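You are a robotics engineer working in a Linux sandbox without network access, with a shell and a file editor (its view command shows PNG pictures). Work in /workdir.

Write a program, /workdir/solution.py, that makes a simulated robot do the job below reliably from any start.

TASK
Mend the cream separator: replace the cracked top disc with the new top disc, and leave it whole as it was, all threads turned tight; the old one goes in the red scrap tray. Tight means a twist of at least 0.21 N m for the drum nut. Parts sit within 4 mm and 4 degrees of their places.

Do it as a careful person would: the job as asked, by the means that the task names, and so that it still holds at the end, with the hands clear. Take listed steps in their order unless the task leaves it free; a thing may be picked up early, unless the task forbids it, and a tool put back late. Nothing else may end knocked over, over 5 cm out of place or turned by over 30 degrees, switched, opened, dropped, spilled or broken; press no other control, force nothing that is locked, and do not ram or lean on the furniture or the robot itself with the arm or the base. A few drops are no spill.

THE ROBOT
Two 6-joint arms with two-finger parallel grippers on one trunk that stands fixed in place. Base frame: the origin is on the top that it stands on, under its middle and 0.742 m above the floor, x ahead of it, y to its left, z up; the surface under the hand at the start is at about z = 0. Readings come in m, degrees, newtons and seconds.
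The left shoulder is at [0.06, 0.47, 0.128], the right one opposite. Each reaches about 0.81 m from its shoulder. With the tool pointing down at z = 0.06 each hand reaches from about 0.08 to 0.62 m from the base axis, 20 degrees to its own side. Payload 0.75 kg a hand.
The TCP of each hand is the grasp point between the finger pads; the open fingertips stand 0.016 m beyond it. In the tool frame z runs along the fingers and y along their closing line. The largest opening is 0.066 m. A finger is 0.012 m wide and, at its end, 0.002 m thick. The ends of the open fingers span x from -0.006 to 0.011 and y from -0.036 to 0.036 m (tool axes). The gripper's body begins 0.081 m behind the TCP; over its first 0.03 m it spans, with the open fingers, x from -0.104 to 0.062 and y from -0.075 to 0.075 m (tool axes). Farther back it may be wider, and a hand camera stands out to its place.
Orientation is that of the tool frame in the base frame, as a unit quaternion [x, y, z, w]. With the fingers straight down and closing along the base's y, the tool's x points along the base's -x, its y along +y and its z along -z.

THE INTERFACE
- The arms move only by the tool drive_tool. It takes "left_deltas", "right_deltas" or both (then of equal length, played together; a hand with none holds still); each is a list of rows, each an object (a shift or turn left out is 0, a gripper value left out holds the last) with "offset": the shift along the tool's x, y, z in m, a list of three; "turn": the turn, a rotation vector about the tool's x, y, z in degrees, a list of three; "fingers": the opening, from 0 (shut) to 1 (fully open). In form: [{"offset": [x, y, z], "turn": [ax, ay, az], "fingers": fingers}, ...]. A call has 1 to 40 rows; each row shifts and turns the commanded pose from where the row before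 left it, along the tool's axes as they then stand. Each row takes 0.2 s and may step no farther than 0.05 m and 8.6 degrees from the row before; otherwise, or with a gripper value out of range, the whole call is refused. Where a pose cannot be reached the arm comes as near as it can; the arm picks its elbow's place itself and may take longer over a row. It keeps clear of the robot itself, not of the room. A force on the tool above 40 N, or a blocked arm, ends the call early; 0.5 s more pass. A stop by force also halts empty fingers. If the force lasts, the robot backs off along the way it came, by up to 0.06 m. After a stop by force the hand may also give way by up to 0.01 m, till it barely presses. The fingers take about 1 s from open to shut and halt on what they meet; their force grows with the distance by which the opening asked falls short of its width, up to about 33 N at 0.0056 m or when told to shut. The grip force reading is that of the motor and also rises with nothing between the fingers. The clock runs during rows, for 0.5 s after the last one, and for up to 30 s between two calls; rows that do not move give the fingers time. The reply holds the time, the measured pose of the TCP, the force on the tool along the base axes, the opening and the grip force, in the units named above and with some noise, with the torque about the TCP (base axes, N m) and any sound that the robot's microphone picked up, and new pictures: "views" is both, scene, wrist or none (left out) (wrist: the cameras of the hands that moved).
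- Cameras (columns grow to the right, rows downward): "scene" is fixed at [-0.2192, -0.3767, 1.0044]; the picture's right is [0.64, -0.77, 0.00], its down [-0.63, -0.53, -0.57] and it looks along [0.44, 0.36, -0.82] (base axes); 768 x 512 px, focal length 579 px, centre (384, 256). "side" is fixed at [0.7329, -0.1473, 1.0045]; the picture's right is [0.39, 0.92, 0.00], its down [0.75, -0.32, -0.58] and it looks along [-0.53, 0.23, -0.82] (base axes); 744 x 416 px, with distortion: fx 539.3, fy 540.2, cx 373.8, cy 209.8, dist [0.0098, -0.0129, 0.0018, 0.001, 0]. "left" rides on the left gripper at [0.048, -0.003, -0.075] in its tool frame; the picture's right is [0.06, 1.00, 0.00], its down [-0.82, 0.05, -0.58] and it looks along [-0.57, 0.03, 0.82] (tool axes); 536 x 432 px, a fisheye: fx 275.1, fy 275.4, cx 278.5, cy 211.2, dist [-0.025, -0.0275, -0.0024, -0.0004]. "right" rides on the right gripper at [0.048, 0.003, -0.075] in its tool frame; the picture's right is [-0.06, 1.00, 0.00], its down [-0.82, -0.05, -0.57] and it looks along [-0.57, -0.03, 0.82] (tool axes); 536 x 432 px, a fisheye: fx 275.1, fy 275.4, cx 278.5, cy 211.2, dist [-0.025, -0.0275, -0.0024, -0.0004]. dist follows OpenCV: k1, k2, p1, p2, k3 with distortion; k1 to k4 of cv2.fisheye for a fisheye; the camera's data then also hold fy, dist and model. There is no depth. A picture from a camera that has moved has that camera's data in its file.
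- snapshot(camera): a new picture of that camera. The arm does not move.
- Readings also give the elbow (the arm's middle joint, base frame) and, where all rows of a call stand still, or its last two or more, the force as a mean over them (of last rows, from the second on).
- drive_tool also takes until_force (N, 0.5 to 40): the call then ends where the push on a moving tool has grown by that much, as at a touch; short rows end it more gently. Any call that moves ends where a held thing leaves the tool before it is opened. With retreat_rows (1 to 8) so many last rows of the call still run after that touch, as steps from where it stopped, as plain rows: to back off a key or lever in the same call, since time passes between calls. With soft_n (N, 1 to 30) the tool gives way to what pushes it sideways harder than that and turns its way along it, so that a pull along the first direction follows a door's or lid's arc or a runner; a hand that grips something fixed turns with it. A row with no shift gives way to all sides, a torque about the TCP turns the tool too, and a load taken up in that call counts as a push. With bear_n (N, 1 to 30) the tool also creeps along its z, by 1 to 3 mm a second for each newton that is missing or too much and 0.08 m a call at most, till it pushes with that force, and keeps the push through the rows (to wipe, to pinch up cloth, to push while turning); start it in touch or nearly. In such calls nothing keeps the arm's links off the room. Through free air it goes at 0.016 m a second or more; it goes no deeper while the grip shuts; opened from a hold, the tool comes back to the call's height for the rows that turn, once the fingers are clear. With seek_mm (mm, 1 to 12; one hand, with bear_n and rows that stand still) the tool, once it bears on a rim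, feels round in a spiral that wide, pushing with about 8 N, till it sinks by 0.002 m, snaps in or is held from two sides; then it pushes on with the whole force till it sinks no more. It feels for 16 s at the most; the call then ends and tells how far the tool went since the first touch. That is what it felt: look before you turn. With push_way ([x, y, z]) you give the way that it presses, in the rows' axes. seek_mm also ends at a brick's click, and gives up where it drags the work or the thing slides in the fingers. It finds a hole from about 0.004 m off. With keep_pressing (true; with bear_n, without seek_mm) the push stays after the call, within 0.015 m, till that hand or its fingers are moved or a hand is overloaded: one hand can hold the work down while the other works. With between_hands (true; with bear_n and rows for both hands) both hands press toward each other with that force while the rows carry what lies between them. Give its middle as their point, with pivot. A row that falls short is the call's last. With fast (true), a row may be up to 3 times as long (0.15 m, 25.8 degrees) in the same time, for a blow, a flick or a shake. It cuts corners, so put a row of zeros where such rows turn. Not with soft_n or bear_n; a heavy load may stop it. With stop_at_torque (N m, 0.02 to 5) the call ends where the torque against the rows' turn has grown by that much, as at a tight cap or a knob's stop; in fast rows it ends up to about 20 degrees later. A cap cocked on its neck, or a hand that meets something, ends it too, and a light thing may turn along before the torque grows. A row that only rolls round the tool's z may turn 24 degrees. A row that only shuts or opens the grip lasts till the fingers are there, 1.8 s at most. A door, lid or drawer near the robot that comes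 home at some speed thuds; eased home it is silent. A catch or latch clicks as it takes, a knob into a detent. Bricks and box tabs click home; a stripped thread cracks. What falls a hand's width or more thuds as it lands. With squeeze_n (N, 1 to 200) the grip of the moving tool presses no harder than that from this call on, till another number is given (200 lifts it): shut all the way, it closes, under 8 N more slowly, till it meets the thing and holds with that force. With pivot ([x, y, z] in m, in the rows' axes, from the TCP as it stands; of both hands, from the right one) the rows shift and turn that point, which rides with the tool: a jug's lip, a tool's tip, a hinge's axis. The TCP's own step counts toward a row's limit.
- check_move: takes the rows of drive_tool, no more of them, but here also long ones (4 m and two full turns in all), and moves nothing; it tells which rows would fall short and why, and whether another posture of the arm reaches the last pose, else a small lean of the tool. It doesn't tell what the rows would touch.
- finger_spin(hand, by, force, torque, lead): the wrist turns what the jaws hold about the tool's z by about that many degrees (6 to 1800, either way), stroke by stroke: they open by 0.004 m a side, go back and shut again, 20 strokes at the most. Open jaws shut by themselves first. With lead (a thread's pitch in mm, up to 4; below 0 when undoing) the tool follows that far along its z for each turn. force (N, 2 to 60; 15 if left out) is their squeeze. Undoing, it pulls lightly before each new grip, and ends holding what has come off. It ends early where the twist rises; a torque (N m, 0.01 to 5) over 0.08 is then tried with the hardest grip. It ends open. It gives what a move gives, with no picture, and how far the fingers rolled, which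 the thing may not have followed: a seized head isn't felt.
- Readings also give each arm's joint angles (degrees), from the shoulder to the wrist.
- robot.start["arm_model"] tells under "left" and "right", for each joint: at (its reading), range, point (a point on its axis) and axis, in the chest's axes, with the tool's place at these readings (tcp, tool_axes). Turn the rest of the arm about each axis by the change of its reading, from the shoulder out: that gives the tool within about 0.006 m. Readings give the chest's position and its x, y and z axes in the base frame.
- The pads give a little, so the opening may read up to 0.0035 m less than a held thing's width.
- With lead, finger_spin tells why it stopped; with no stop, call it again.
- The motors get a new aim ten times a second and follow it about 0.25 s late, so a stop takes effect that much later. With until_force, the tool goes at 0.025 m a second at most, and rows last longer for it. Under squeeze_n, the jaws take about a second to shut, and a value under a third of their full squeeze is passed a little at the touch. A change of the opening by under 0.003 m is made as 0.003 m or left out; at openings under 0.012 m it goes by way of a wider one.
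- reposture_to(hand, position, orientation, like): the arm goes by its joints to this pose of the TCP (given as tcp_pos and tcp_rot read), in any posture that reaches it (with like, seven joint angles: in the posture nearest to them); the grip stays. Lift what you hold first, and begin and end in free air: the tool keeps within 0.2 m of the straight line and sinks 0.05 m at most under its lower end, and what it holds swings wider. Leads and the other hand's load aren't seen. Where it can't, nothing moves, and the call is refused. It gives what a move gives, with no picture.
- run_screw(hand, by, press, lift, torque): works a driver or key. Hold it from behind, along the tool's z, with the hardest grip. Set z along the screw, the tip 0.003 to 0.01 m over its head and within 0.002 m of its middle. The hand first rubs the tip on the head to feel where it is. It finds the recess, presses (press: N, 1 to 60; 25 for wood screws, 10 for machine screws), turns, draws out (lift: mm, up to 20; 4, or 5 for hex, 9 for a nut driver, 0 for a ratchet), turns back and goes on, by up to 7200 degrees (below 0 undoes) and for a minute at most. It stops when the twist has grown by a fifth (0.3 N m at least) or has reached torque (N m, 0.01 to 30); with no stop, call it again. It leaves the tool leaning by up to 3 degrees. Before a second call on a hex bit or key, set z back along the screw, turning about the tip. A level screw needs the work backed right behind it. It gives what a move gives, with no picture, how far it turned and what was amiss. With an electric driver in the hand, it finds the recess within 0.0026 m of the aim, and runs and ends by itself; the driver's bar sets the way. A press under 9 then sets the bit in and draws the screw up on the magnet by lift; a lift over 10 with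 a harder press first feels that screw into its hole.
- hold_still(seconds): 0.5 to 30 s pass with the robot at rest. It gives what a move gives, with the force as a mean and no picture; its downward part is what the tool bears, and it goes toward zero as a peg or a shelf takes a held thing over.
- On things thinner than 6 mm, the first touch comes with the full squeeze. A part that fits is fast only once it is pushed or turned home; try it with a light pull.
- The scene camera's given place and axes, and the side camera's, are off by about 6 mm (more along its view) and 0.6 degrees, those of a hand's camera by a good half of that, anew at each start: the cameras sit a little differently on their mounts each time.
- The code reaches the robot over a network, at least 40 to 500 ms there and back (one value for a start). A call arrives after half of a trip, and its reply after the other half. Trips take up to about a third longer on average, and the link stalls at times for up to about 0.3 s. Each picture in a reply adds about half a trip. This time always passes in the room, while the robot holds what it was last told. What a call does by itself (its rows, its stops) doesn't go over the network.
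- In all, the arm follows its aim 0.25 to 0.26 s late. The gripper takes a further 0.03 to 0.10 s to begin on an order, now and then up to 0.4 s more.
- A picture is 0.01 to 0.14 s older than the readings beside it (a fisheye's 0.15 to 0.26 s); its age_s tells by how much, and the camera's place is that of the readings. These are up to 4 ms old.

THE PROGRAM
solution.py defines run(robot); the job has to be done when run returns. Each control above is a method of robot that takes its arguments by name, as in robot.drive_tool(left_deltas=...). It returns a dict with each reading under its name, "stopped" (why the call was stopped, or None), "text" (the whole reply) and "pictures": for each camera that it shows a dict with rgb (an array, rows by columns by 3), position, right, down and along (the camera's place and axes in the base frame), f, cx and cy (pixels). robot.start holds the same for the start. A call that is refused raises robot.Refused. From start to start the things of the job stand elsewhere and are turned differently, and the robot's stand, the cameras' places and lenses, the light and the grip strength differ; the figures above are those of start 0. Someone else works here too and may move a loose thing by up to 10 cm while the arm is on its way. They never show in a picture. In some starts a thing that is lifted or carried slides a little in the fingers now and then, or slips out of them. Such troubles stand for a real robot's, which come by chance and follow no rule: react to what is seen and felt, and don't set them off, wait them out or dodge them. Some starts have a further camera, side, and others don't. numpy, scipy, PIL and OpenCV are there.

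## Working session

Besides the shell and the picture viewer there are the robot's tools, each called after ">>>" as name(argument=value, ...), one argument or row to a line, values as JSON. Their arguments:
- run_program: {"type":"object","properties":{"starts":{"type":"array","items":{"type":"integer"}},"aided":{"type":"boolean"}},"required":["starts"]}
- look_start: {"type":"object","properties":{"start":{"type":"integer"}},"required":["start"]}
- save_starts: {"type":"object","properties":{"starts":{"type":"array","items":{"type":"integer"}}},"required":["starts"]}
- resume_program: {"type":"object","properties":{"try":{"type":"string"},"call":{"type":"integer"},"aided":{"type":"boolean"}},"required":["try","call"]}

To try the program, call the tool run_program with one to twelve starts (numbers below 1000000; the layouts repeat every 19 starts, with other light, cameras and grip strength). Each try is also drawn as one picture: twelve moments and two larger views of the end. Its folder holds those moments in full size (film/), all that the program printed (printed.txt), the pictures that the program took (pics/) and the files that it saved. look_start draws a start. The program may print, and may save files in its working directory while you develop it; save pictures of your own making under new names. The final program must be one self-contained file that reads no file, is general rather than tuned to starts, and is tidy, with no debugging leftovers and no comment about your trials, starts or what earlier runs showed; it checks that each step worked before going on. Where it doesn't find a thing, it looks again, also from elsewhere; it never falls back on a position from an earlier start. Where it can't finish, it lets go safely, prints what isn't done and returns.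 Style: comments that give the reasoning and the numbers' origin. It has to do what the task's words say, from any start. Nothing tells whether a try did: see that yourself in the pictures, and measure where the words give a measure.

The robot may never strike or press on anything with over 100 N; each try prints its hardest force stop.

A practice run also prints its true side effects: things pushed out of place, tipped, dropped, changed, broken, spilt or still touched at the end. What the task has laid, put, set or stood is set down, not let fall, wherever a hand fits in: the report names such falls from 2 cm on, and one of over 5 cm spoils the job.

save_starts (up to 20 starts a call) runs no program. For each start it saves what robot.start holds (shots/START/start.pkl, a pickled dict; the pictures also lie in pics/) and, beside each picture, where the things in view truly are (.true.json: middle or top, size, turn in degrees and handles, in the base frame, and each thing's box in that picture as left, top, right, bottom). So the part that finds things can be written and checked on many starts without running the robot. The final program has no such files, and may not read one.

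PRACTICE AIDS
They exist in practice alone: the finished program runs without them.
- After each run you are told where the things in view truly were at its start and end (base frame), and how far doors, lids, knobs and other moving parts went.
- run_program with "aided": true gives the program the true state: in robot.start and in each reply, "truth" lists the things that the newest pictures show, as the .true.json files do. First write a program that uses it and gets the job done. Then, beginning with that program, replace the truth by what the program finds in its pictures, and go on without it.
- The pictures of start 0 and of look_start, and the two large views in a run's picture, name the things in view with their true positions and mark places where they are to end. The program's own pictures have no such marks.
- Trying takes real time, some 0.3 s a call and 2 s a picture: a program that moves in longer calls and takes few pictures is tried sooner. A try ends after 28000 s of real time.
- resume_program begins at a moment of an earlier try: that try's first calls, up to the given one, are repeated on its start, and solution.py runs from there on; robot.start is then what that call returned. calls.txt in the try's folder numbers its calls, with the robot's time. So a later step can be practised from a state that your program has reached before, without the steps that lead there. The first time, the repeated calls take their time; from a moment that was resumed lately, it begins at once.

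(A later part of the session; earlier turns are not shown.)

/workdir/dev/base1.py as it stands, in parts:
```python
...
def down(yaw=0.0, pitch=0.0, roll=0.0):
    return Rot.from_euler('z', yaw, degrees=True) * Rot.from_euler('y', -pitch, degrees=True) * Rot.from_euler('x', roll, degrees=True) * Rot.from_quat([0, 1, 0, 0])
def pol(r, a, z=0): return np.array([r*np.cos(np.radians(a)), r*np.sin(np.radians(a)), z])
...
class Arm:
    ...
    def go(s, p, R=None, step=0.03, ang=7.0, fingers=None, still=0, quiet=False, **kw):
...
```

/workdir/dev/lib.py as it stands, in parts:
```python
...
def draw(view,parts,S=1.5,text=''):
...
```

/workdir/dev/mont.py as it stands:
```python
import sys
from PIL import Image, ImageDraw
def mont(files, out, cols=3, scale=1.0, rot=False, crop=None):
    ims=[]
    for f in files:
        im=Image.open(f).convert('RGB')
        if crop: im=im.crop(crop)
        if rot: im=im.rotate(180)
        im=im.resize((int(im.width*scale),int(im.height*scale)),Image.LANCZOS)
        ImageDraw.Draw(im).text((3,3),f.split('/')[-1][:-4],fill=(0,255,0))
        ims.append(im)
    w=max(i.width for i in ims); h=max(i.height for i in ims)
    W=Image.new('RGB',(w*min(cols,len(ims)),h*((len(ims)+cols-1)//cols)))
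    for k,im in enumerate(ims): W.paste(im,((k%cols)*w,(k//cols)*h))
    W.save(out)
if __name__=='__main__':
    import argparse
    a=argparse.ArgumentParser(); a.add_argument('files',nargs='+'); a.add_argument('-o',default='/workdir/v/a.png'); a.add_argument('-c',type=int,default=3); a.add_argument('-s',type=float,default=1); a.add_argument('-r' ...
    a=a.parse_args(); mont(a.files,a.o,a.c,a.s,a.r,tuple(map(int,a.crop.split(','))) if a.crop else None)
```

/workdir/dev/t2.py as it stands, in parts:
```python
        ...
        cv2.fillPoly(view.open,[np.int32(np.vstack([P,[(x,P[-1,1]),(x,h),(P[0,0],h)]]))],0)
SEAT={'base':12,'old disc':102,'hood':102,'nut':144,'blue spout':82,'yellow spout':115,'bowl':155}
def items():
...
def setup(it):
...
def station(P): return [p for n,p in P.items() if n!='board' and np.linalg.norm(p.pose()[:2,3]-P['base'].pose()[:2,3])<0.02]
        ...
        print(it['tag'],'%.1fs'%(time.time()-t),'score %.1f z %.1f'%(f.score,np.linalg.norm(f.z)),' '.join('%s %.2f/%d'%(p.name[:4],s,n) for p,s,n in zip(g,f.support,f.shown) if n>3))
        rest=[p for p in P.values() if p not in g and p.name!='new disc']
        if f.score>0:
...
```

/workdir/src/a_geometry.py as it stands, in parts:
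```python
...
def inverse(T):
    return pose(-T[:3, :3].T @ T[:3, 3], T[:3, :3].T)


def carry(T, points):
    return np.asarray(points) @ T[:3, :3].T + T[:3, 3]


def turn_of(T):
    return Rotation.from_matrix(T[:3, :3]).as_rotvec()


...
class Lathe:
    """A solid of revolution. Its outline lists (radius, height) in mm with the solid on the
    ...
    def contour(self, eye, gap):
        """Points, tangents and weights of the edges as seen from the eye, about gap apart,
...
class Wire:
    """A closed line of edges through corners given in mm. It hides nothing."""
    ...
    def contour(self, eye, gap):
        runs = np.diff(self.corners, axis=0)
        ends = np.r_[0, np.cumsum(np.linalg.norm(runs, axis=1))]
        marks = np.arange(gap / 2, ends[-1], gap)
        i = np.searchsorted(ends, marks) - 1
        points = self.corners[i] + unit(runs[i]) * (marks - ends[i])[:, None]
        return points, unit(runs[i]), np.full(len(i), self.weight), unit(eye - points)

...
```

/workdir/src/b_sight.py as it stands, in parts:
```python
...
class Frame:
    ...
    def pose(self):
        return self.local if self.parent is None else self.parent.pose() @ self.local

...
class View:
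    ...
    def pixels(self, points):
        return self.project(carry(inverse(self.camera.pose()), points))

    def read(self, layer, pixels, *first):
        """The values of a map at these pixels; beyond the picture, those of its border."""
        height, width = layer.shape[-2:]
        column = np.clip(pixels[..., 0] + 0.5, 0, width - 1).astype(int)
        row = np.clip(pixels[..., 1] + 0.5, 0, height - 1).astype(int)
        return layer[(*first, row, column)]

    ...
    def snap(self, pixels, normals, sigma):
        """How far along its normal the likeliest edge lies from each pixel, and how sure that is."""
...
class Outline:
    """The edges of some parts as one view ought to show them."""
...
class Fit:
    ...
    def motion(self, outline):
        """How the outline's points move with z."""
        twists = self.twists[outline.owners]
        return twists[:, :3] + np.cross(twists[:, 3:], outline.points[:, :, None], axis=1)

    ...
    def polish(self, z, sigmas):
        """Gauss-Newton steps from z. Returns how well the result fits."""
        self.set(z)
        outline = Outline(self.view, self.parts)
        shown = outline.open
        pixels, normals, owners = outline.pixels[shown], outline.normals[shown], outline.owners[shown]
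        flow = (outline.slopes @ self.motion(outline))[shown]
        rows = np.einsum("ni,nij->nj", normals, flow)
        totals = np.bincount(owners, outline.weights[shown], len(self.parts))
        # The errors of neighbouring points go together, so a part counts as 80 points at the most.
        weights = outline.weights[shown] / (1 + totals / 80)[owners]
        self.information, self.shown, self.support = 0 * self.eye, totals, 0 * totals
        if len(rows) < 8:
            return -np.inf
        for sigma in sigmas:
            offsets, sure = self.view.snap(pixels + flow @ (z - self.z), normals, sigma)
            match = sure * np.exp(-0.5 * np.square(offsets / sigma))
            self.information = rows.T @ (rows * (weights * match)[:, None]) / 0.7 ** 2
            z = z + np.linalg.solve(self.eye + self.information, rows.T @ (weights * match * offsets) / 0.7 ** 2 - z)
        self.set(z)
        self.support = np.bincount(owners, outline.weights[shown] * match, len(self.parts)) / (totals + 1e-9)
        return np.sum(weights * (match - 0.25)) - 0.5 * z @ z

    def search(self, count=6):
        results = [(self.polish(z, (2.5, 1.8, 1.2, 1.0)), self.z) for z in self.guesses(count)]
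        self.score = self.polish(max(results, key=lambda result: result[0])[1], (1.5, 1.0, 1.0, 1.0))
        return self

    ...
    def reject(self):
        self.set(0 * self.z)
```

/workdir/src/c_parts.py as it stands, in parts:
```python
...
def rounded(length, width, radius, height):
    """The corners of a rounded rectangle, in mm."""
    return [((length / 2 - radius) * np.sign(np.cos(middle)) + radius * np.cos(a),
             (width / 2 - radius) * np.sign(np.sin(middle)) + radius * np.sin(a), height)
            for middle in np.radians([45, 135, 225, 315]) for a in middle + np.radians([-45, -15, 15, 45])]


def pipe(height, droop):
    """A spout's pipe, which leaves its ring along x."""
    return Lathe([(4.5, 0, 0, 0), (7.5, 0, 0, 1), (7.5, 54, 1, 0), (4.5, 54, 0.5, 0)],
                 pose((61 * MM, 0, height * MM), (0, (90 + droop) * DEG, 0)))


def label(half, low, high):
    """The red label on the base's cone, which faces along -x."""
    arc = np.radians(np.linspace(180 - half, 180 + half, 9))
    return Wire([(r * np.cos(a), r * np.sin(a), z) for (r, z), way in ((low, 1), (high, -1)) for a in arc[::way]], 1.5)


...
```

View /workdir/v/a.png

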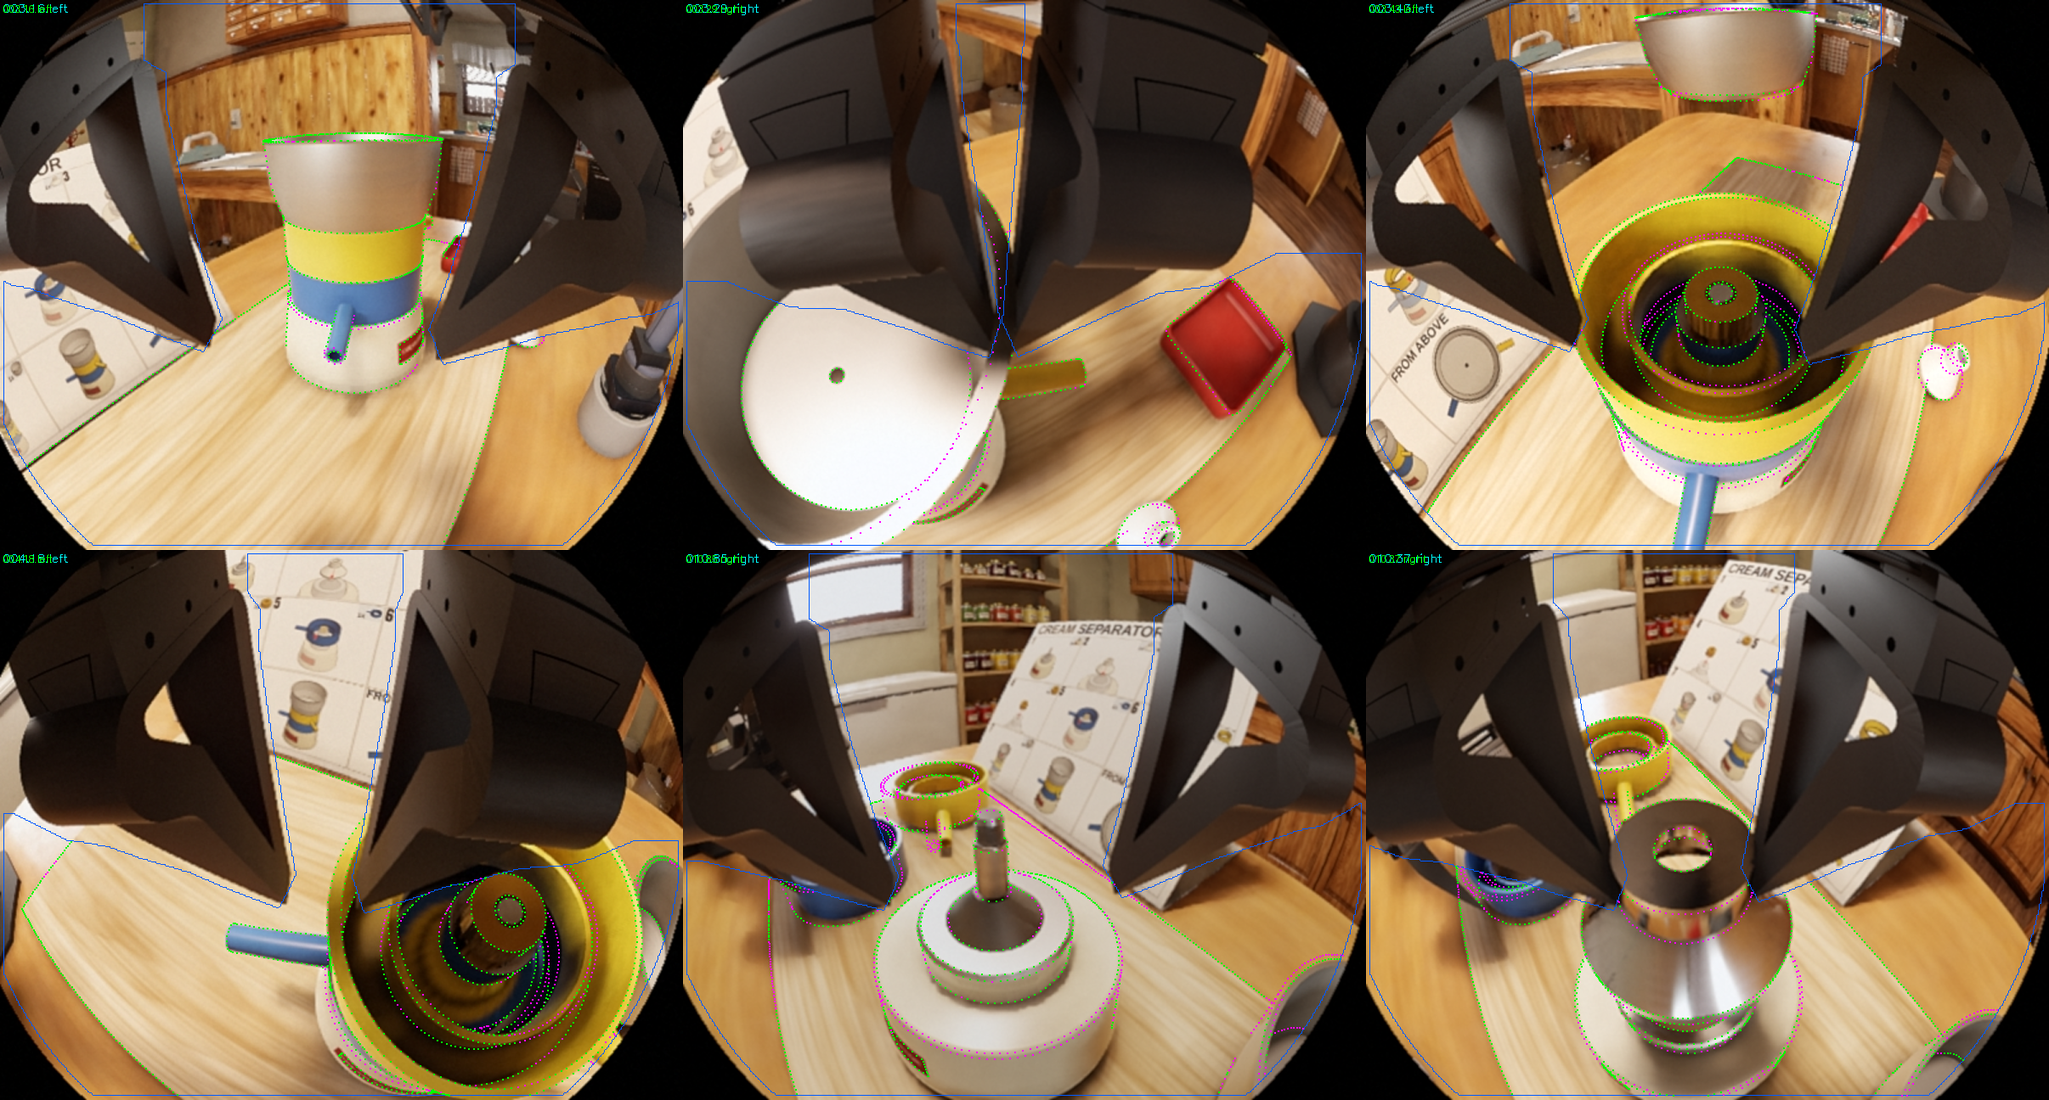

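```bash
cd /workdir; cat > dev/bundle.py <<'E'
"""shape parameters: name -> [value, sigma]"""
def build(p):
    g=lambda s:[(p[s+'r%d'%i],p[s+'z%d'%i],c,f) for i,(c,f) in enumerate(FLAGS[s])]
    pp=lambda h:Lathe([(p['pi'],0,0,0),(p['pr0'],0,0,1),(p['pr'],p['pl'],1,0),(p['pi'],p['pl'],0.5,0)],pose((61*MM,0,h*MM),(0,(90+p['pd'])*DEG,0)))
    d=Lathe(g('disc'))
    return {'board':SHAPES['board'],'base':[Lathe(g('base')),label(p['lh'],(p['lr0'],p['lz0']),(p['lr1'],p['lz1']))],'old disc':[d],'new disc':[d],'hood':[Lathe(g('hood'))],'nut':[Lathe(g('nut'))],
      'blue spout':[Lathe(g('blue')),pp(p['pb'])],'yellow spout':[Lathe(g('yell')),pp(p['py'])],'bowl':[Lathe(g('bowl'))],'tray':[Wire(rounded(p['tl'],p['tw'],p['tr'],p['th']))]}
KEY={'base':'base','old disc':'disc','new disc':'disc','hood':'hood','nut':'nut','blue spout':'blue','yellow spout':'yell','bowl':'bowl'}
FLAGS={};PAR={};SIG={}
for n,s in KEY.items():
    l=SHAPES[n][0]; FLAGS[s]=list(zip(l.circles,l.flanks))
    for i,(r,z) in enumerate(l.corners[:-1]/MM):
        PAR[s+'r%d'%i]=r; PAR[s+'z%d'%i]=z; SIG[s+'r%d'%i]=2 if r>0 else 1e-3; SIG[s+'z%d'%i]=2.5
        if z==0 or z==l.corners[:,1].max()/MM: SIG[s+'z%d'%i]=0.1
        if r==l.corners[:,0].max()/MM: SIG[s+'r%d'%i]=0.1 if s not in('disc',) else 1
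def _pp(n):
    l=SHAPES[n][1]; return l
_l=_pp('blue spout'); _w=SHAPES['base'][1].corners/MM; _t=SHAPES['tray'][0].corners/MM
for k,v,s in [('pi',_l.corners[0,0]/MM,1),('pr0',_l.corners[1,0]/MM,1),('pr',_l.corners[2,0]/MM,1),('pl',_l.corners[2,1]/MM,2),('pd',np.degrees(turn_of(_l.place)[1])-90,4),('pb',_l.place[2,3]/MM,3),('py',_pp('yellow spout').place[2,3]/MM,3),
   ('lh',180-np.degrees(np.arctan2(_w[0,1],_w[0,0])),4),('lr0',np.hypot(*_w[0,:2]),1),('lz0',_w[0,2],3),('lr1',np.hypot(*_w[9,:2]),1),('lz1',_w[9,2],3),('tl',2*_t[:,0].max(),2),('tw',2*_t[:,1].max(),2),('tr',_t[:,1].max()-_t[0,1],4),('th',_t[0,2],2)]: PAR[k]=v; SIG[k]=s
OWN={n:[k for k in PAR if k.startswith(s)] for n,s in KEY.items()}
OWN['base']+=['lh','lr0','lz0','lr1','lz1']; OWN['blue spout']+=['pi','pr0','pr','pl','pd','pb']; OWN['yellow spout']+=['pi','pr0','pr','pl','pd','py']; OWN['tray']=['tl','tw','tr','th']; OWN['board']=[]
KEYS=list(PAR); P0=dict(PAR)
def ties():
    """vertical flanks and flat tops stay so"""
    rows=[]
    for s,fl in FLAGS.items():
        n=len(fl)
        for i in range(n):
            j=(i+1)%n
            for c in 'rz':
                if abs(P0[s+c+str(i)]-P0[s+c+str(j)])<1e-6:
                    r=np.zeros(len(KEYS)); r[KEYS.index(s+c+str(i))]=1; r[KEYS.index(s+c+str(j))]=-1; rows.append(r/0.02)
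    return np.array(rows)
def accumulate(v,parts,fit,sigma,vars_):
    """returns reduced normal equations for this picture"""
    o=Outline(v,parts); eye=v.camera.pose()[:3,3]; cols=[]
    for part in parts:
        T=part.pose(); gap=4.0*np.linalg.norm(T[:3,3]+0.03*T[:3,2]-eye)/v.focal[0]; e=carry(inverse(T),eye)
        base=np.vstack([s.contour(e,gap)[0] for s in part.shapes]); D=np.zeros((len(base),3,len(KEYS)))
        for k in OWN[part.name]:
            q=np.vstack([s.contour(e,gap)[0] for s in vars_[k][part.name]])
            if q.shape==base.shape: D[:,:,KEYS.index(k)]=(q-base)@T[:3,:3].T/1e-4
        cols.append(D)
    D=np.concatenate(cols)[o.seen][o.open]; sh=o.open
    if sh.sum()<20: return 0,0,np.zeros(2)
    a=np.einsum('ni,nij->nj',o.normals[sh],o.slopes[sh]); A=np.einsum('nj,njk->nk',a,fit.motion(o)[sh]); B=np.einsum('nj,njk->nk',a,D)
    off,sure=v.snap(o.pixels[sh],o.normals[sh],sigma); m=sure*np.exp(-.5*(off/sigma)**2); w=o.weights[sh]*m/1.0**2/2
    Hz=np.linalg.inv(np.eye(A.shape[1])+A.T@(A*w[:,None])); C=B.T@(A*w[:,None])
    return B.T@(B*w[:,None])-C@Hz@C.T, B.T@(w*off)-C@Hz@(A.T@(w*off)-fit.z), np.array([np.sum(o.weights[sh]*sure*np.exp(-.5*off**2)),o.weights[sh].sum()])
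def run_bundle(cases,sigmas):
    """cases: (view, parts, fit)"""
    T=ties(); pr=np.array([SIG[k] for k in KEYS])
    for sigma in sigmas:
        sh=build(PAR); vars_={k:build({**PAR,k:PAR[k]+1e-4}) for k in KEYS}; H=0;g=0;st=0
        for v,parts,fit in cases:
            for p in v.camera.belief.parts: p.shapes=sh[p.name]
            fit.polish(fit.z,(sigma,min(sigma,1.5),1.0)); h,b,s=accumulate(v,parts,fit,sigma,vars_); H=H+h; g=g+b; st=st+s
        x=np.array([PAR[k]-P0[k] for k in KEYS]); Hh=H+np.diag(pr**-2)+T.T@T
        dx=np.linalg.solve(Hh,g-x/pr**2-T.T@T@x)
        for k,d in zip(KEYS,dx): PAR[k]+=d*(1.4 if sigma>1.2 else 1)
        print(sigma,'support %.3f'%(st[0]/st[1]),'step',np.abs(dx).max().round(2),flush=True)
    sd=dict(zip(KEYS,np.sqrt(np.diag(np.linalg.inv(Hh)))))
    for s,fl in FLAGS.items(): print(s,', '.join('(%.1f%s, %.1f%s)'%(PAR[s+'r%d'%i],'?'*int(sd[s+'r%d'%i]>.5),PAR[s+'z%d'%i],'?'*int(sd[s+'z%d'%i]>.5)) for i in range(len(fl))))
    print({k:round(float(PAR[k]),1) for k in KEYS[-16:]})
    sh=build(PAR)
    for v,parts,fit in cases:
        for p in v.camera.belief.parts: p.shapes=sh[p.name]
E
cat > dev/t3.py <<'E'
__name__='x'
exec(open('/workdir/dev/t2.py').read()); exec(open('/workdir/dev/bundle.py').read())
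cases=[];tags=[]
for it in items():
    if it['cam'] in('scene',) and it['tag'] not in('003.1.scene','010.87.scene','003.35.scene'): continue
    b,v,P=setup(it); g=station(P); f=Fit(v,g).search(); 
    if f.score<5: f.reject(); f=Fit(v,[p for p in P.values() if p.name!='new disc']).search()
    if f.score<10: continue
    want=v.camera.parent.local.copy() if v.camera.parent else v.camera.local.copy(); root=v.camera.parent or v.camera; f.reject()
    parts=[p for p in P.values() if p.name!='new disc']; F=Fit(v,parts)
    x=f.errors@f.search().z if False else None
    d=inverse(root.local)@want; e=np.r_[d[:3,3],turn_of(d)]; E=F.errors[root.index]; z=np.linalg.lstsq(E,e,rcond=None)[0]
    F.polish(z,(5,4,3,2,1.5)); F.polish(F.z,(3,2,1.5)); v.nearness={}
    cases.append((v,parts,F)); tags.append(it['tag'])
print(len(cases))
run_bundle(cases,[4,4,3,3,2.5,2,2,1.5,1.5,1,1])
for t,(v,parts,F) in zip(tags,cases): cv2.imwrite('/workdir/v/t2/%s.png'%t,draw(v,parts,1.5,'')[:,:,::-1])
E
time python3 dev/t3.py; cd v/t2;  python3 ../../dev/mont.py 003.16.left.png 003.29.right.png 003.43.left.png 004.18.left.png 010.85.right.png 010.37.right.png -c 3 -s 0.85
```

```text
105
4 support 0.594 step 3.92
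4 support 0.646 step 1.25
3 support 0.677 step 2.21
3 support 0.686 step 0.88
2.5 support 0.699 step 0.86
2 support 0.715 step 0.39
2 support 0.717 step 0.29
1.5 support 0.727 step 0.38
1.5 support 0.730 step 0.31
1 support 0.739 step 0.4
1 support 0.740 step 0.23
base (0.0, 0.2), (72.5, 0.2), (74.1, 17.2?), (63.8, 69.9), (63.7, 69.8), (37.8, 69.8), (37.9, 88.6), (35.8, 90.0), (23.3, 90.0), (8.8, 106.1), (6.7, 106.1), (6.7, 132.6), (5.8, 132.0?), (5.8, 143.0?), (5.0, 144.1), (0.0, 144.1)
disc (7.7, 21.2), (25.0?, 0.1), (29.4, 0.1), (13.0, 20.1), (13.0, 33.0), (7.7, 33.0)
hood (33.0?, -0.0), (36.1, -0.0), (36.1, 7.9), (19.0, 27.1), (19.0, 42.2), (7.7, 42.2), (7.7, 38.2), (17.0?, 38.2), (17.0?, 26.0?), (33.0?, 7.0?)
nut (5.0, 0.0), (14.9, 0.0), (14.9, 12.1), (5.0, 12.1)
blue (40.0, -0.0), (63.0, -0.0), (63.0, 40.0), (58.9, 40.0), (58.9, 4.3), (43.1, 4.3), (43.1, 24.4), (40.0, 24.4)
yell (39.9, 10.3), (53.0?, 10.3), (53.0?, 0.0), (54.7, 0.0), (54.7, 6.6), (63.1, 6.6), (63.1, 46.9), (58.9, 46.9), (58.9, 11.1), (43.1, 11.1), (43.1, 31.1), (39.9, 31.1)
bowl (0.0, 7.0?), (53.0?, 7.0?), (53.0?, 0.0), (56.1, 0.0), (56.1, 6.2), (62.9, 6.2), (72.2, 33.7?), (76.7, 74.7), (71.5, 74.8), (67.0?, 30.0?), (60.0, 10.6), (3.5, 10.6), (0.0, 10.6)
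{'pi': 5.0, 'pr0': 8.0, 'pr': 6.5, 'pl': 54.7, 'pd': 6.3, 'pb': 14.4, 'py': 22.6, 'lh': 28.4, 'lr0': 72.1, 'lz0': 21.7, 'lr1': 68.7, 'lz1': 46.6, 'tl': 120.3, 'tw': 107.4, 'tr': 10.5, 'th': 32.9}
real	6m15.898s
user	9m28.273s
sys	0m1.095s
```

View /workdir/v/a.png

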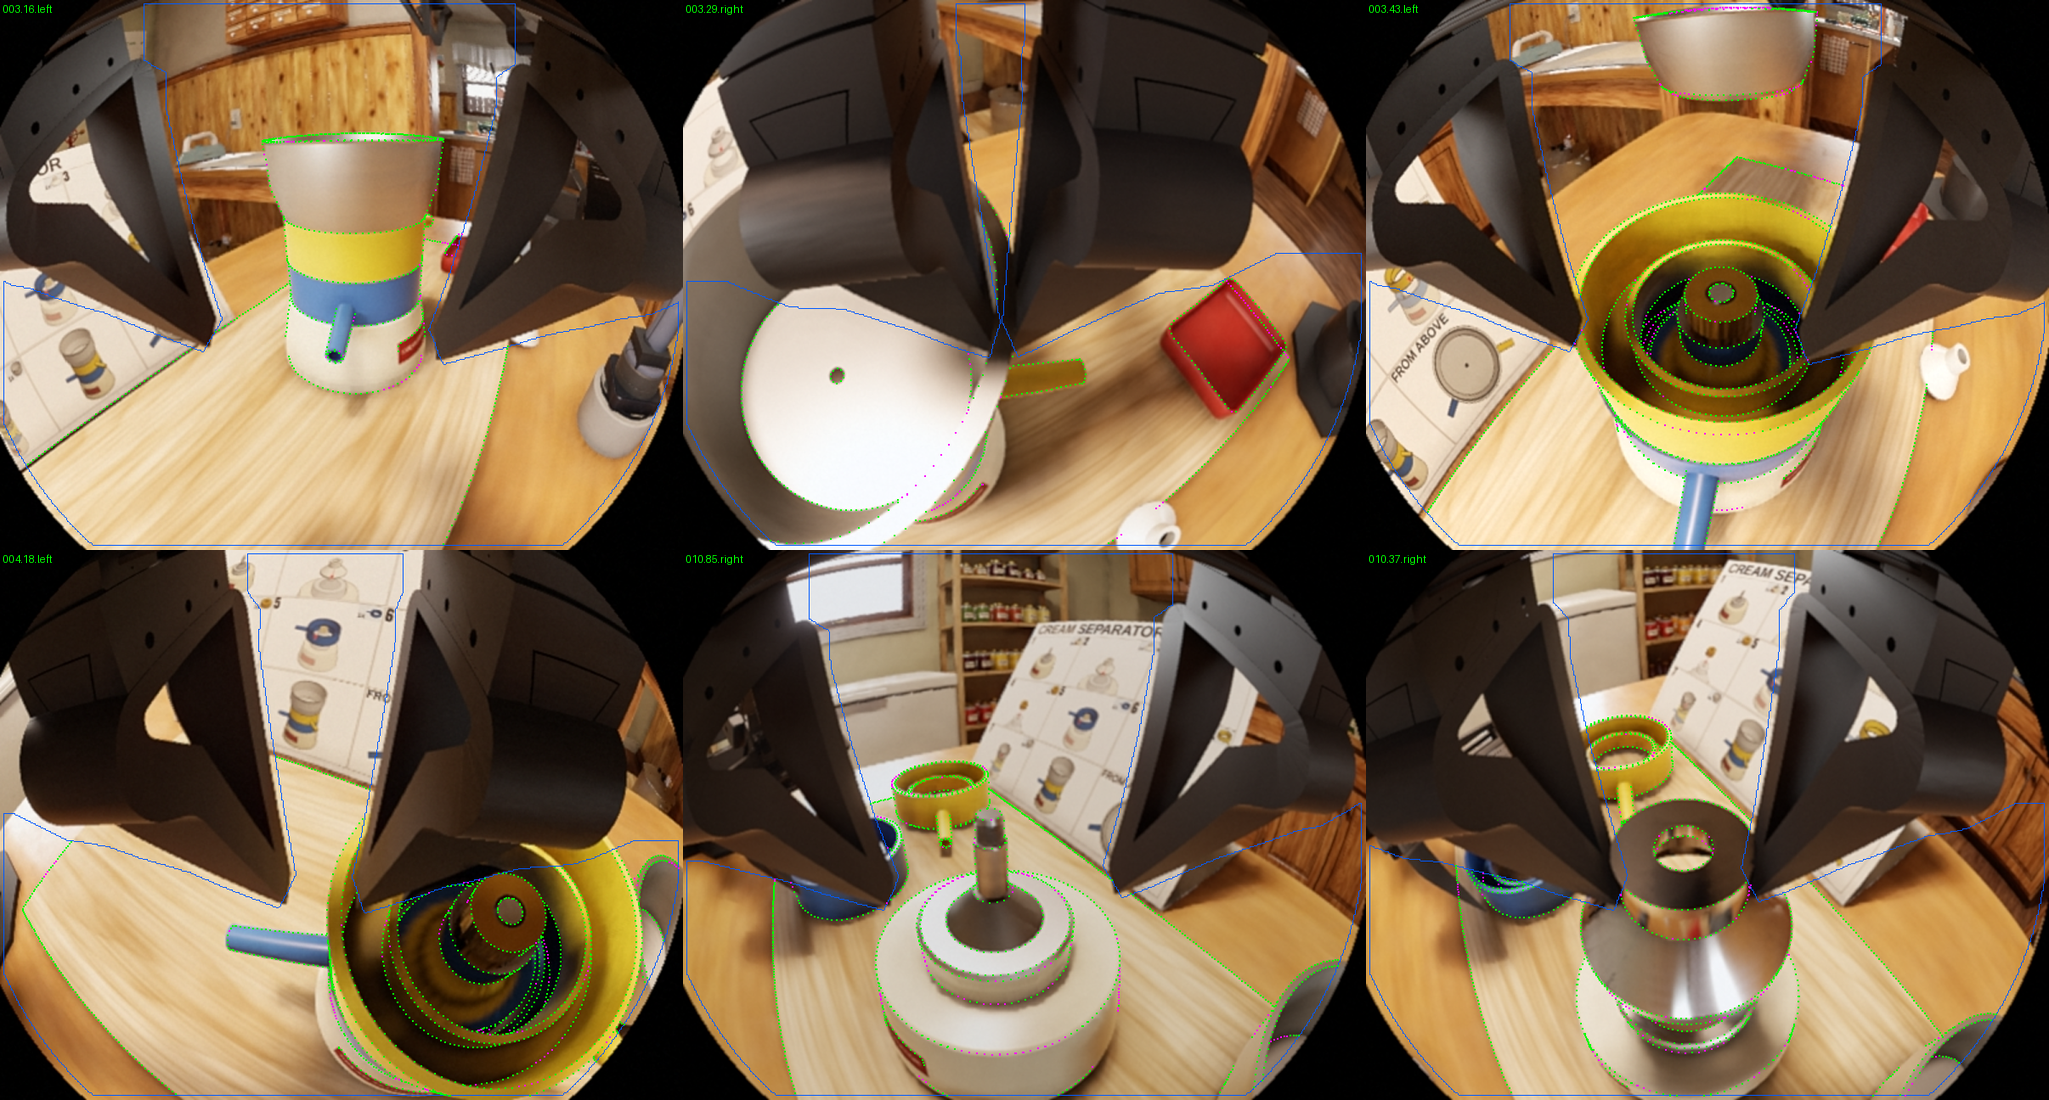

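```bash
cd /workdir; python3 - <<'E'
import re
s=open('src/c_parts.py').read()
i=s.index('def pipe'); 
s=s[:i]+'''def pipe(height):
    """A spout's pipe, which leaves its ring along x and droops by 6 degrees."""
    return Lathe([(5, 0, 0, 0), (8, 0, 0, 1), (6.5, 54.7, 1, 0), (5, 54.7, 0.5, 0)],
                 pose((61 * MM, 0, height * MM), (0, 96.3 * DEG, 0)))


def label(half, low, high):
    """The red label on the base's cone, which faces along -x."""
    arc = np.radians(np.linspace(180 - half, 180 + half, 9))
    return Wire([(r * np.cos(a), r * np.sin(a), z) for (r, z), way in ((low, 1), (high, -1)) for a in arc[::way]], 1.5)


DISC = Lathe([(7.7, 21, 0.3, 0), (25, 0, 0, 0), (29.3, 0, 1, 1), (13, 20, 0.3, 1), (13, 33, 1, 0), (7.7, 33, 1.5, 0)])
SHAPES = {
    "board": [Wire(rounded(320, 760, 1, 12), 0.5)],
    "base": [Lathe([(0, 0, 0, 0), (72.5, 0, 0.5, 0), (74, 12, 0, 1), (65, 67, 0, 0), (63.5, 70, 0.5, 0), (38, 70, 0.3, 0.6),
                    (38, 88.5, 0.6, 0), (36, 90, 0.6, 0), (23.3, 90, 1, 1), (8.8, 106, 0.3, 0), (6.7, 106, 0, 1), (6.7, 132, 0.5, 0),
                    (5.8, 132, 0, 1), (5.8, 143, 0, 0), (5, 144, 1, 0), (0, 144, 0, 0)]),
             label(28.4, (72.6, 21.7), (68.7, 46.6))],
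    "old disc": [DISC],
    "new disc": [DISC],
    "hood": [Lathe([(33, 0, 0, 0), (36, 0, 0.7, 0.5), (36, 8, 1, 0.5), (19, 27, 0.7, 0.5), (19, 42, 1, 0), (7.7, 42, 1, 0),
                    (7.7, 38, 0.3, 0), (16, 38, 0, 0), (16, 26, 0, 0), (33, 7, 0, 0)])],
    "nut": [Lathe([(5.1, 0, 0.3, 0), (15, 0, 0.7, 0.7), (15, 12, 1, 0), (5.1, 12, 1, 0)])],
    "blue spout": [Lathe([(40, 0, 0.3, 0), (63, 0, 1, 1), (63, 40, 1, 0), (59, 40, 1, 0), (59, 4, 0.2, 0),
                          (43, 4, 0.2, 0), (43, 24, 0.7, 0), (40, 24, 0.7, 0)]), pipe(14.6)],
    "yellow spout": [Lathe([(40, 7, 0.3, 0), (53, 7, 0, 0), (53, 0, 0, 0), (56, 0, 0.5, 0.5), (56, 7, 0, 0), (63, 7, 1, 1),
                            (63, 47, 1, 0), (59, 47, 1, 0), (59, 11, 0.2, 0), (43, 11, 0.2, 0), (43, 31, 0.7, 0),
                            (40, 31, 0.7, 0)]), pipe(22.2)],
    "bowl": [Lathe([(0, 7, 0, 0), (53, 7, 0, 0), (53, 0, 0, 0), (56, 0, 0.5, 0.5), (56, 7, 0, 0), (63, 7, 0.7, 1), (72, 33, 0, 1),
                    (76.4, 75, 1, 0), (71.8, 75, 0.7, 0), (68, 33, 0, 0), (60, 10.6, 1, 0), (3.5, 10.6, 1.5, 0), (0, 10.6, 0, 0)])],
    "tray": [Wire(rounded(125, 110, 10, 28))],
}
'''
open('src/c_parts.py','w').write(s)
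E
cat > dev/e10.py <<'E'
def run(robot):
    L, R = Arm(robot, 'left'), Arm(robot, 'right')
    C = np.array([t['centre'] for t in robot.start['truth'] if t['name']=='separator board'][0]); C[2]=0
    rng=np.random.default_rng(1)
    for A,sg in ((R,-1),(L,1)):
        home=np.array([0.28,sg*0.42,0.30]); A.go(home,down(0),views='wrist',still=2)
        S=np.array([0.06,sg*0.47,0]); head=np.degrees(np.arctan2(*(C-S)[1::-1]))
        # (distance from axis, bearing offset, z, yaw offset, pitch, roll)
        for d,bo,z,yo,pi,ro in [(0.22,0,0.30,0,10,0),(0.16,0,0.27,0,0,0),(0.07,0,0.285,0,10,0),(0.07,0,0.27,0,10,0),(0.07,0,0.285,0,10,0),(0.09,0,0.27,50,0,0),(0.09,0,0.27,100,0,0),(0.09,0,0.27,50,0,0),(0.09,0,0.27,-60,0,0),(0.09,0,0.27,-120,0,0),(0.09,0,0.27,0,0,0),
              (0.17,0,0.22,0,25,0),(0.17,0,0.13,0,45,0),(0.17,0,0.10,0,25,0),(0.17,0,0.13,0,45,0),(0.2,25*sg,0.12,25*sg,20,0),(0.2,0,0.12,0,10,0),(0.2,-25*sg,0.12,-25*sg,20,0),(0.2,-25*sg,0.2,-25*sg,10,10),(0.2,-25*sg,0.2,-25*sg,10,-10),(0.26,0,0.10,0,10,0),(0.22,0,0.30,0,10,0)]:
            A.go(C-pol(d,head+bo)+[0,0,z],down(head+yo,pi,ro),views='wrist',still=2)
        A.go(home,down(0))
E
cat dev/base1.py dev/e10.py > solution.py
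```

```text
(no output)
```

>>> run_program(
  starts=[1,2,3,6,10],
  aided=true,
)

```text
start 1: the program ran to its end; ended at 115 s after 48 calls; force stops 0; side effects: none; picture: runs/011_start1/film.png
truly, at the start (base frame, m): new top disc middle [0.236, -0.162, 0.029], turned 148.0 degrees; skim milk spout middle [0.296, 0.02, 0.102], turned 110.0 degrees; cream spout middle [0.296, -0.029, 0.139], turned -110.0 degrees; milk bowl middle [0.305, -0.005, 0.193], turned -90.0 degrees; scrap top [0.22, -0.3, 0.016], turned -90.0 degrees; red scrap tray middle [0.22, -0.3, 0.026], turned -90.0 degrees; separator base middle [0.305, -0.005, 0.084], turned -90.0 degrees; separator board middle [0.305, -0.005, 0.006], turned -90.0 degrees
truly, at the end (base frame, m): new top disc middle [0.236, -0.162, 0.029], turned 148.0 degrees; skim milk spout middle [0.296, 0.02, 0.102], turned 110.0 degrees; cream spout middle [0.296, -0.029, 0.139], turned -110.0 degrees; milk bowl middle [0.305, -0.005, 0.193], turned -90.0 degrees; scrap top [0.22, -0.3, 0.016], turned -90.0 degrees; red scrap tray middle [0.22, -0.3, 0.026], turned -90.0 degrees; separator leaflet middle [0.582, 0.184, 0.133], turned -91.0 degrees
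[0.273 0.057 0.27 ] err [ 1.9 -0.3 -5.6] [ 1.3 -0.1  0.2] F [ 1.5 -2.5  1.7] T [ 0.07  0.07 -0.02] op 0.066 0.0  
32 69s l go [0.273 0.057 0.285] err [ 0.5  2.1 -3.2] [ 1.1 -0.3  0.1] F [-2.6  4.4 -3.3] T [-0.09 -0.04 -0.01] op 0.066 0.1  
33 72s l go [0.264 0.075 0.27 ] err [-0.   0.5 -3.3] [ 1.  -0.6 -0.1] F [-3.2  3.3 -2.3] T [-0.07 -0.02 -0.02] op 0.066 0.0  
34 74s l go [0.264 0.075 0.27 ] err [-0.   0.1 -3.7] [ 0.9 -0.3 -0.3] F [-2.6  3.6 -1.9] T [-0.07  0.01 -0.04] op 0.066 0.1  
35 77s l go [0.264 0.075 0.27 ] err [-0.  -0.3 -3.5] [ 1.  -0.5  0.1] F [-2.1  3.7 -2.7] T [-0.07 -0.02  0.  ] op 0.066 0.1  
36 82s l go [0.264 0.075 0.27 ] err [ 0.7 -0.7 -2.6] [ 0.9 -0.4  0.2] F [ 0.9 -0.1  1. ] T [ 0.02  0.   -0.02] op 0.066 0.1  
37 85s l go [0.264 0.075 0.27 ] err [ 0.7  0.1 -5. ] [ 1.3 -0.3  0.1] F [-0.9  1.5 -1.3] T [-0.08 -0.03 -0.02] op 0.066 0.2  
38 89s l go [0.264 0.075 0.27 ] err [ 0.9 -1.5 -3.6] [ 0.9 -0.4 -0.2] F [ 0.5  0.4 -1. ] T [-0.06  0.03  0.01] op 0.066 0.1  
39 91s l go [0.227 0.146 0.22 ] err [ 0.8 -1.7 -4.9] [ 1.4 -0.1 -0.1] F [ 0.7 -2.1  0.6] T [0.11 0.03 0.01] op 0.066 0.2  
40 93s l go [0.227 0.146 0.13 ] err [ 0.9 -1.6  2.3] [ 0.2 -0.4  0. ] F [-0.2 -0.1  1.4] T [ 0.11  0.   -0.04] op 0.066 0.0  
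41 95s l go [0.227 0.146 0.1  ] err [ 0.4  3.1 -2.2] [ 0.7 -0.4 -0.2] F [-0.7  2.4 -1.2] T [-0.06  0.    0.02] op 0.066 0.0  
42 97s l go [0.227 0.146 0.13 ] err [ 2.5  0.2 -5. ] [ 1.2  0.1 -0. ] F [ 0.3 -2.8 -0.9] T [ 0.08  0.02 -0.01] op 0.066 0.0  
43 99s l go [0.147 0.117 0.12 ] err [ 0.8  4.2 -4.1] [ 0.9 -0.7 -0.1] F [-1.2  1.8 -0.1] T [-0.08 -0.02 -0.04] op 0.066 0.0  
44 101s l go [0.213 0.173 0.12 ] err [-1.9  4.  -6.9] [1.6 0.1 0.2] F [ 0.1  0.  -2.9] T [-0.08 -0.07  0.  ] op 0.066 0.1  
45 103s l go [0.297 0.195 0.12 ] err [-1.6  4.5  0.3] [ 0.7 -0.3  0.1] F [-1.5  1.6 -0.6] T [-0.03 -0.1   0.02] op 0.066 0.0  
46 105s l go [0.297 0.195 0.2  ] err [-1.1  2.  -4.8] [ 1.3  0.5 -0.1] F [ 1.3 -0.6 -3. ] T [-0.07  0.    0.01] op 0.066 0.1  
47 107s l go [0.297 0.195 0.2  ] err [-0.7  2.6 -0.5] [ 0.4 -0.3  0.2] F [-1.2  1.8 -1.7] T [-0.06 -0.08  0.02] op 0.066 0.1  
48 109s l go [0.186 0.226 0.1  ] err [ 1.8  1.5 -0.4] [0.9 0.1 0.1] F [ 1.8 -1.8 -0.4] T [0.09 0.08 0.01] op 0.066 0.2  
49 112s l go [0.204 0.191 0.3  ] err [-2.7  4.9 -1. ] [ 0.6 -0.2  0.1] F [-1.2  1.4 -2.2] T [-0.06 -0.03 -0.02] op 0.066 0.1  
50 114s l go [0.28 0.42 0.3 ] err [-0.9 -0.3 -1.4] [ 0.  -0.5 -0.3] F [-0.6 -1.2 -0.5] T [-0.05 -0.03  0.01] op 0.066 0.0

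start 2: the program crashed; ended at 0 s after 0 calls; force stops 0; side effects: none; picture: runs/011_start2/film.png
truly, at the start (base frame, m): new top disc middle [0.176, -0.202, 0.024], turned -79.0 degrees; skim milk spout middle [0.346, -0.03, 0.102], turned 110.0 degrees; cream spout middle [0.346, -0.079, 0.139], turned -110.0 degrees; milk bowl middle [0.355, -0.055, 0.193], turned -90.0 degrees; scrap top [0.27, -0.35, 0.016], turned -90.0 degrees; red scrap tray middle [0.27, -0.35, 0.026], turned -90.0 degrees; separator base middle [0.355, -0.055, 0.084], turned -90.0 degrees
truly, at the end (base frame, m): new top disc middle [0.176, -0.202, 0.024], turned -79.0 degrees; skim milk spout middle [0.346, -0.03, 0.102], turned 110.0 degrees; cream spout middle [0.346, -0.079, 0.139], turned -110.0 degrees; milk bowl middle [0.355, -0.055, 0.193], turned -90.0 degrees; scrap top [0.27, -0.35, 0.016], turned -90.0 degrees; red scrap tray middle [0.27, -0.35, 0.026], turned -90.0 degrees; separator base middle [0.355, -0.055, 0.084], turned -90.0 degrees
Traceback (most recent call last):
  File "solution.py", line 65, in run
    C = np.array([t['centre'] for t in robot.start['truth'] if t['name']=='separator board'][0]); C[2]=0
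                 ~~~~~~~~~~~~~~~~~~~~~~~~~~~~~~~~~~~~~~~~~~~~~~~~~~~~~~~~~~~~~~~~~~~~~~~~~~~^^^
IndexError: list index out of range

start 3: the program crashed; ended at 0 s after 0 calls; force stops 0; side effects: none; picture: runs/011_start3/film.png
truly, at the start (base frame, m): new top disc middle [0.216, -0.004, 0.029], turned 62.0 degrees; skim milk spout middle [0.346, 0.069, 0.102], turned 110.0 degrees; cream spout middle [0.346, 0.021, 0.139], turned -110.0 degrees; milk bowl middle [0.355, 0.045, 0.193], turned -90.0 degrees; scrap top [0.3, -0.183, 0.016], turned -107.0 degrees; red scrap tray middle [0.3, -0.183, 0.026], turned -107.0 degrees; separator leaflet middle [0.625, 0.265, 0.133], turned -90.0 degrees
truly, at the end (base frame, m): new top disc middle [0.216, -0.004, 0.029], turned 62.0 degrees; skim milk spout middle [0.346, 0.069, 0.102], turned 110.0 degrees; cream spout middle [0.346, 0.021, 0.139], turned -110.0 degrees; milk bowl middle [0.355, 0.045, 0.193], turned -90.0 degrees; scrap top [0.3, -0.183, 0.016], turned -107.0 degrees; red scrap tray middle [0.3, -0.183, 0.026], turned -107.0 degrees; separator leaflet middle [0.625, 0.265, 0.133], turned -90.0 degrees
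Traceback (most recent call last):
  File "solution.py", line 65, in run
    C = np.array([t['centre'] for t in robot.start['truth'] if t['name']=='separator board'][0]); C[2]=0
                 ~~~~~~~~~~~~~~~~~~~~~~~~~~~~~~~~~~~~~~~~~~~~~~~~~~~~~~~~~~~~~~~~~~~~~~~~~~~^^^
IndexError: list index out of range

start 6: the program crashed; ended at 0 s after 0 calls; force stops 0; side effects: none; picture: runs/011_start6/film.png
truly, at the start (base frame, m): new top disc middle [0.214, -0.145, 0.029], turned 161.0 degrees; skim milk spout middle [0.346, -0.03, 0.102], turned 110.0 degrees; cream spout middle [0.346, -0.079, 0.139], turned -110.0 degrees; milk bowl middle [0.355, -0.055, 0.193], turned -90.0 degrees; scrap top [0.27, -0.35, 0.016], turned -90.0 degrees; red scrap tray middle [0.27, -0.35, 0.026], turned -90.0 degrees; separator base middle [0.355, -0.055, 0.084], turned -90.0 degrees
truly, at the end (base frame, m): new top disc middle [0.214, -0.145, 0.029], turned 161.0 degrees; skim milk spout middle [0.346, -0.03, 0.102], turned 110.0 degrees; cream spout middle [0.346, -0.079, 0.139], turned -110.0 degrees; milk bowl middle [0.355, -0.055, 0.193], turned -90.0 degrees; scrap top [0.27, -0.35, 0.016], turned -90.0 degrees; red scrap tray middle [0.27, -0.35, 0.026], turned -90.0 degrees; separator base middle [0.355, -0.055, 0.084], turned -90.0 degrees
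Traceback (most recent call last):
  File "solution.py", line 65, in run
    C = np.array([t['centre'] for t in robot.start['truth'] if t['name']=='separator board'][0]); C[2]=0
                 ~~~~~~~~~~~~~~~~~~~~~~~~~~~~~~~~~~~~~~~~~~~~~~~~~~~~~~~~~~~~~~~~~~~~~~~~~~~^^^
IndexError: list index out of range

start 10: the program crashed; ended at 0 s after 0 calls; force stops 0; side effects: none; picture: runs/011_start10/film.png
truly, at the start (base frame, m): new top disc middle [0.176, -0.189, 0.024], turned -19.0 degrees; skim milk spout middle [0.346, -0.03, 0.102], turned 110.0 degrees; cream spout middle [0.346, -0.079, 0.139], turned -110.0 degrees; milk bowl middle [0.355, -0.055, 0.193], turned -90.0 degrees; scrap top [0.316, -0.266, 0.016], turned -24.0 degrees; red scrap tray middle [0.316, -0.266, 0.026], turned -24.0 degrees; separator base middle [0.355, -0.055, 0.084], turned -90.0 degrees
truly, at the end (base frame, m): new top disc middle [0.176, -0.189, 0.024], turned -19.0 degrees; skim milk spout middle [0.346, -0.03, 0.102], turned 110.0 degrees; cream spout middle [0.346, -0.079, 0.139], turned -110.0 degrees; milk bowl middle [0.355, -0.055, 0.193], turned -90.0 degrees; scrap top [0.316, -0.266, 0.016], turned -24.0 degrees; red scrap tray middle [0.316, -0.266, 0.026], turned -24.0 degrees; separator base middle [0.355, -0.055, 0.084], turned -90.0 degrees
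Traceback (most recent call last):
  File "solution.py", line 65, in run
    C = np.array([t['centre'] for t in robot.start['truth'] if t['name']=='separator board'][0]); C[2]=0
                 ~~~~~~~~~~~~~~~~~~~~~~~~~~~~~~~~~~~~~~~~~~~~~~~~~~~~~~~~~~~~~~~~~~~~~~~~~~~^^^
IndexError: list index out of range
```

```bash
cd /workdir; sed -i "s/t\['name'\]=='separator board'/t['name']=='milk bowl'/; s/^def run(robot):/def run(robot):\n    import sys; sys.stdout=open('out.txt','w')/" dev/e10.py; cat dev/base1.py dev/e10.py > solution.py
```

```text
(no output)
```

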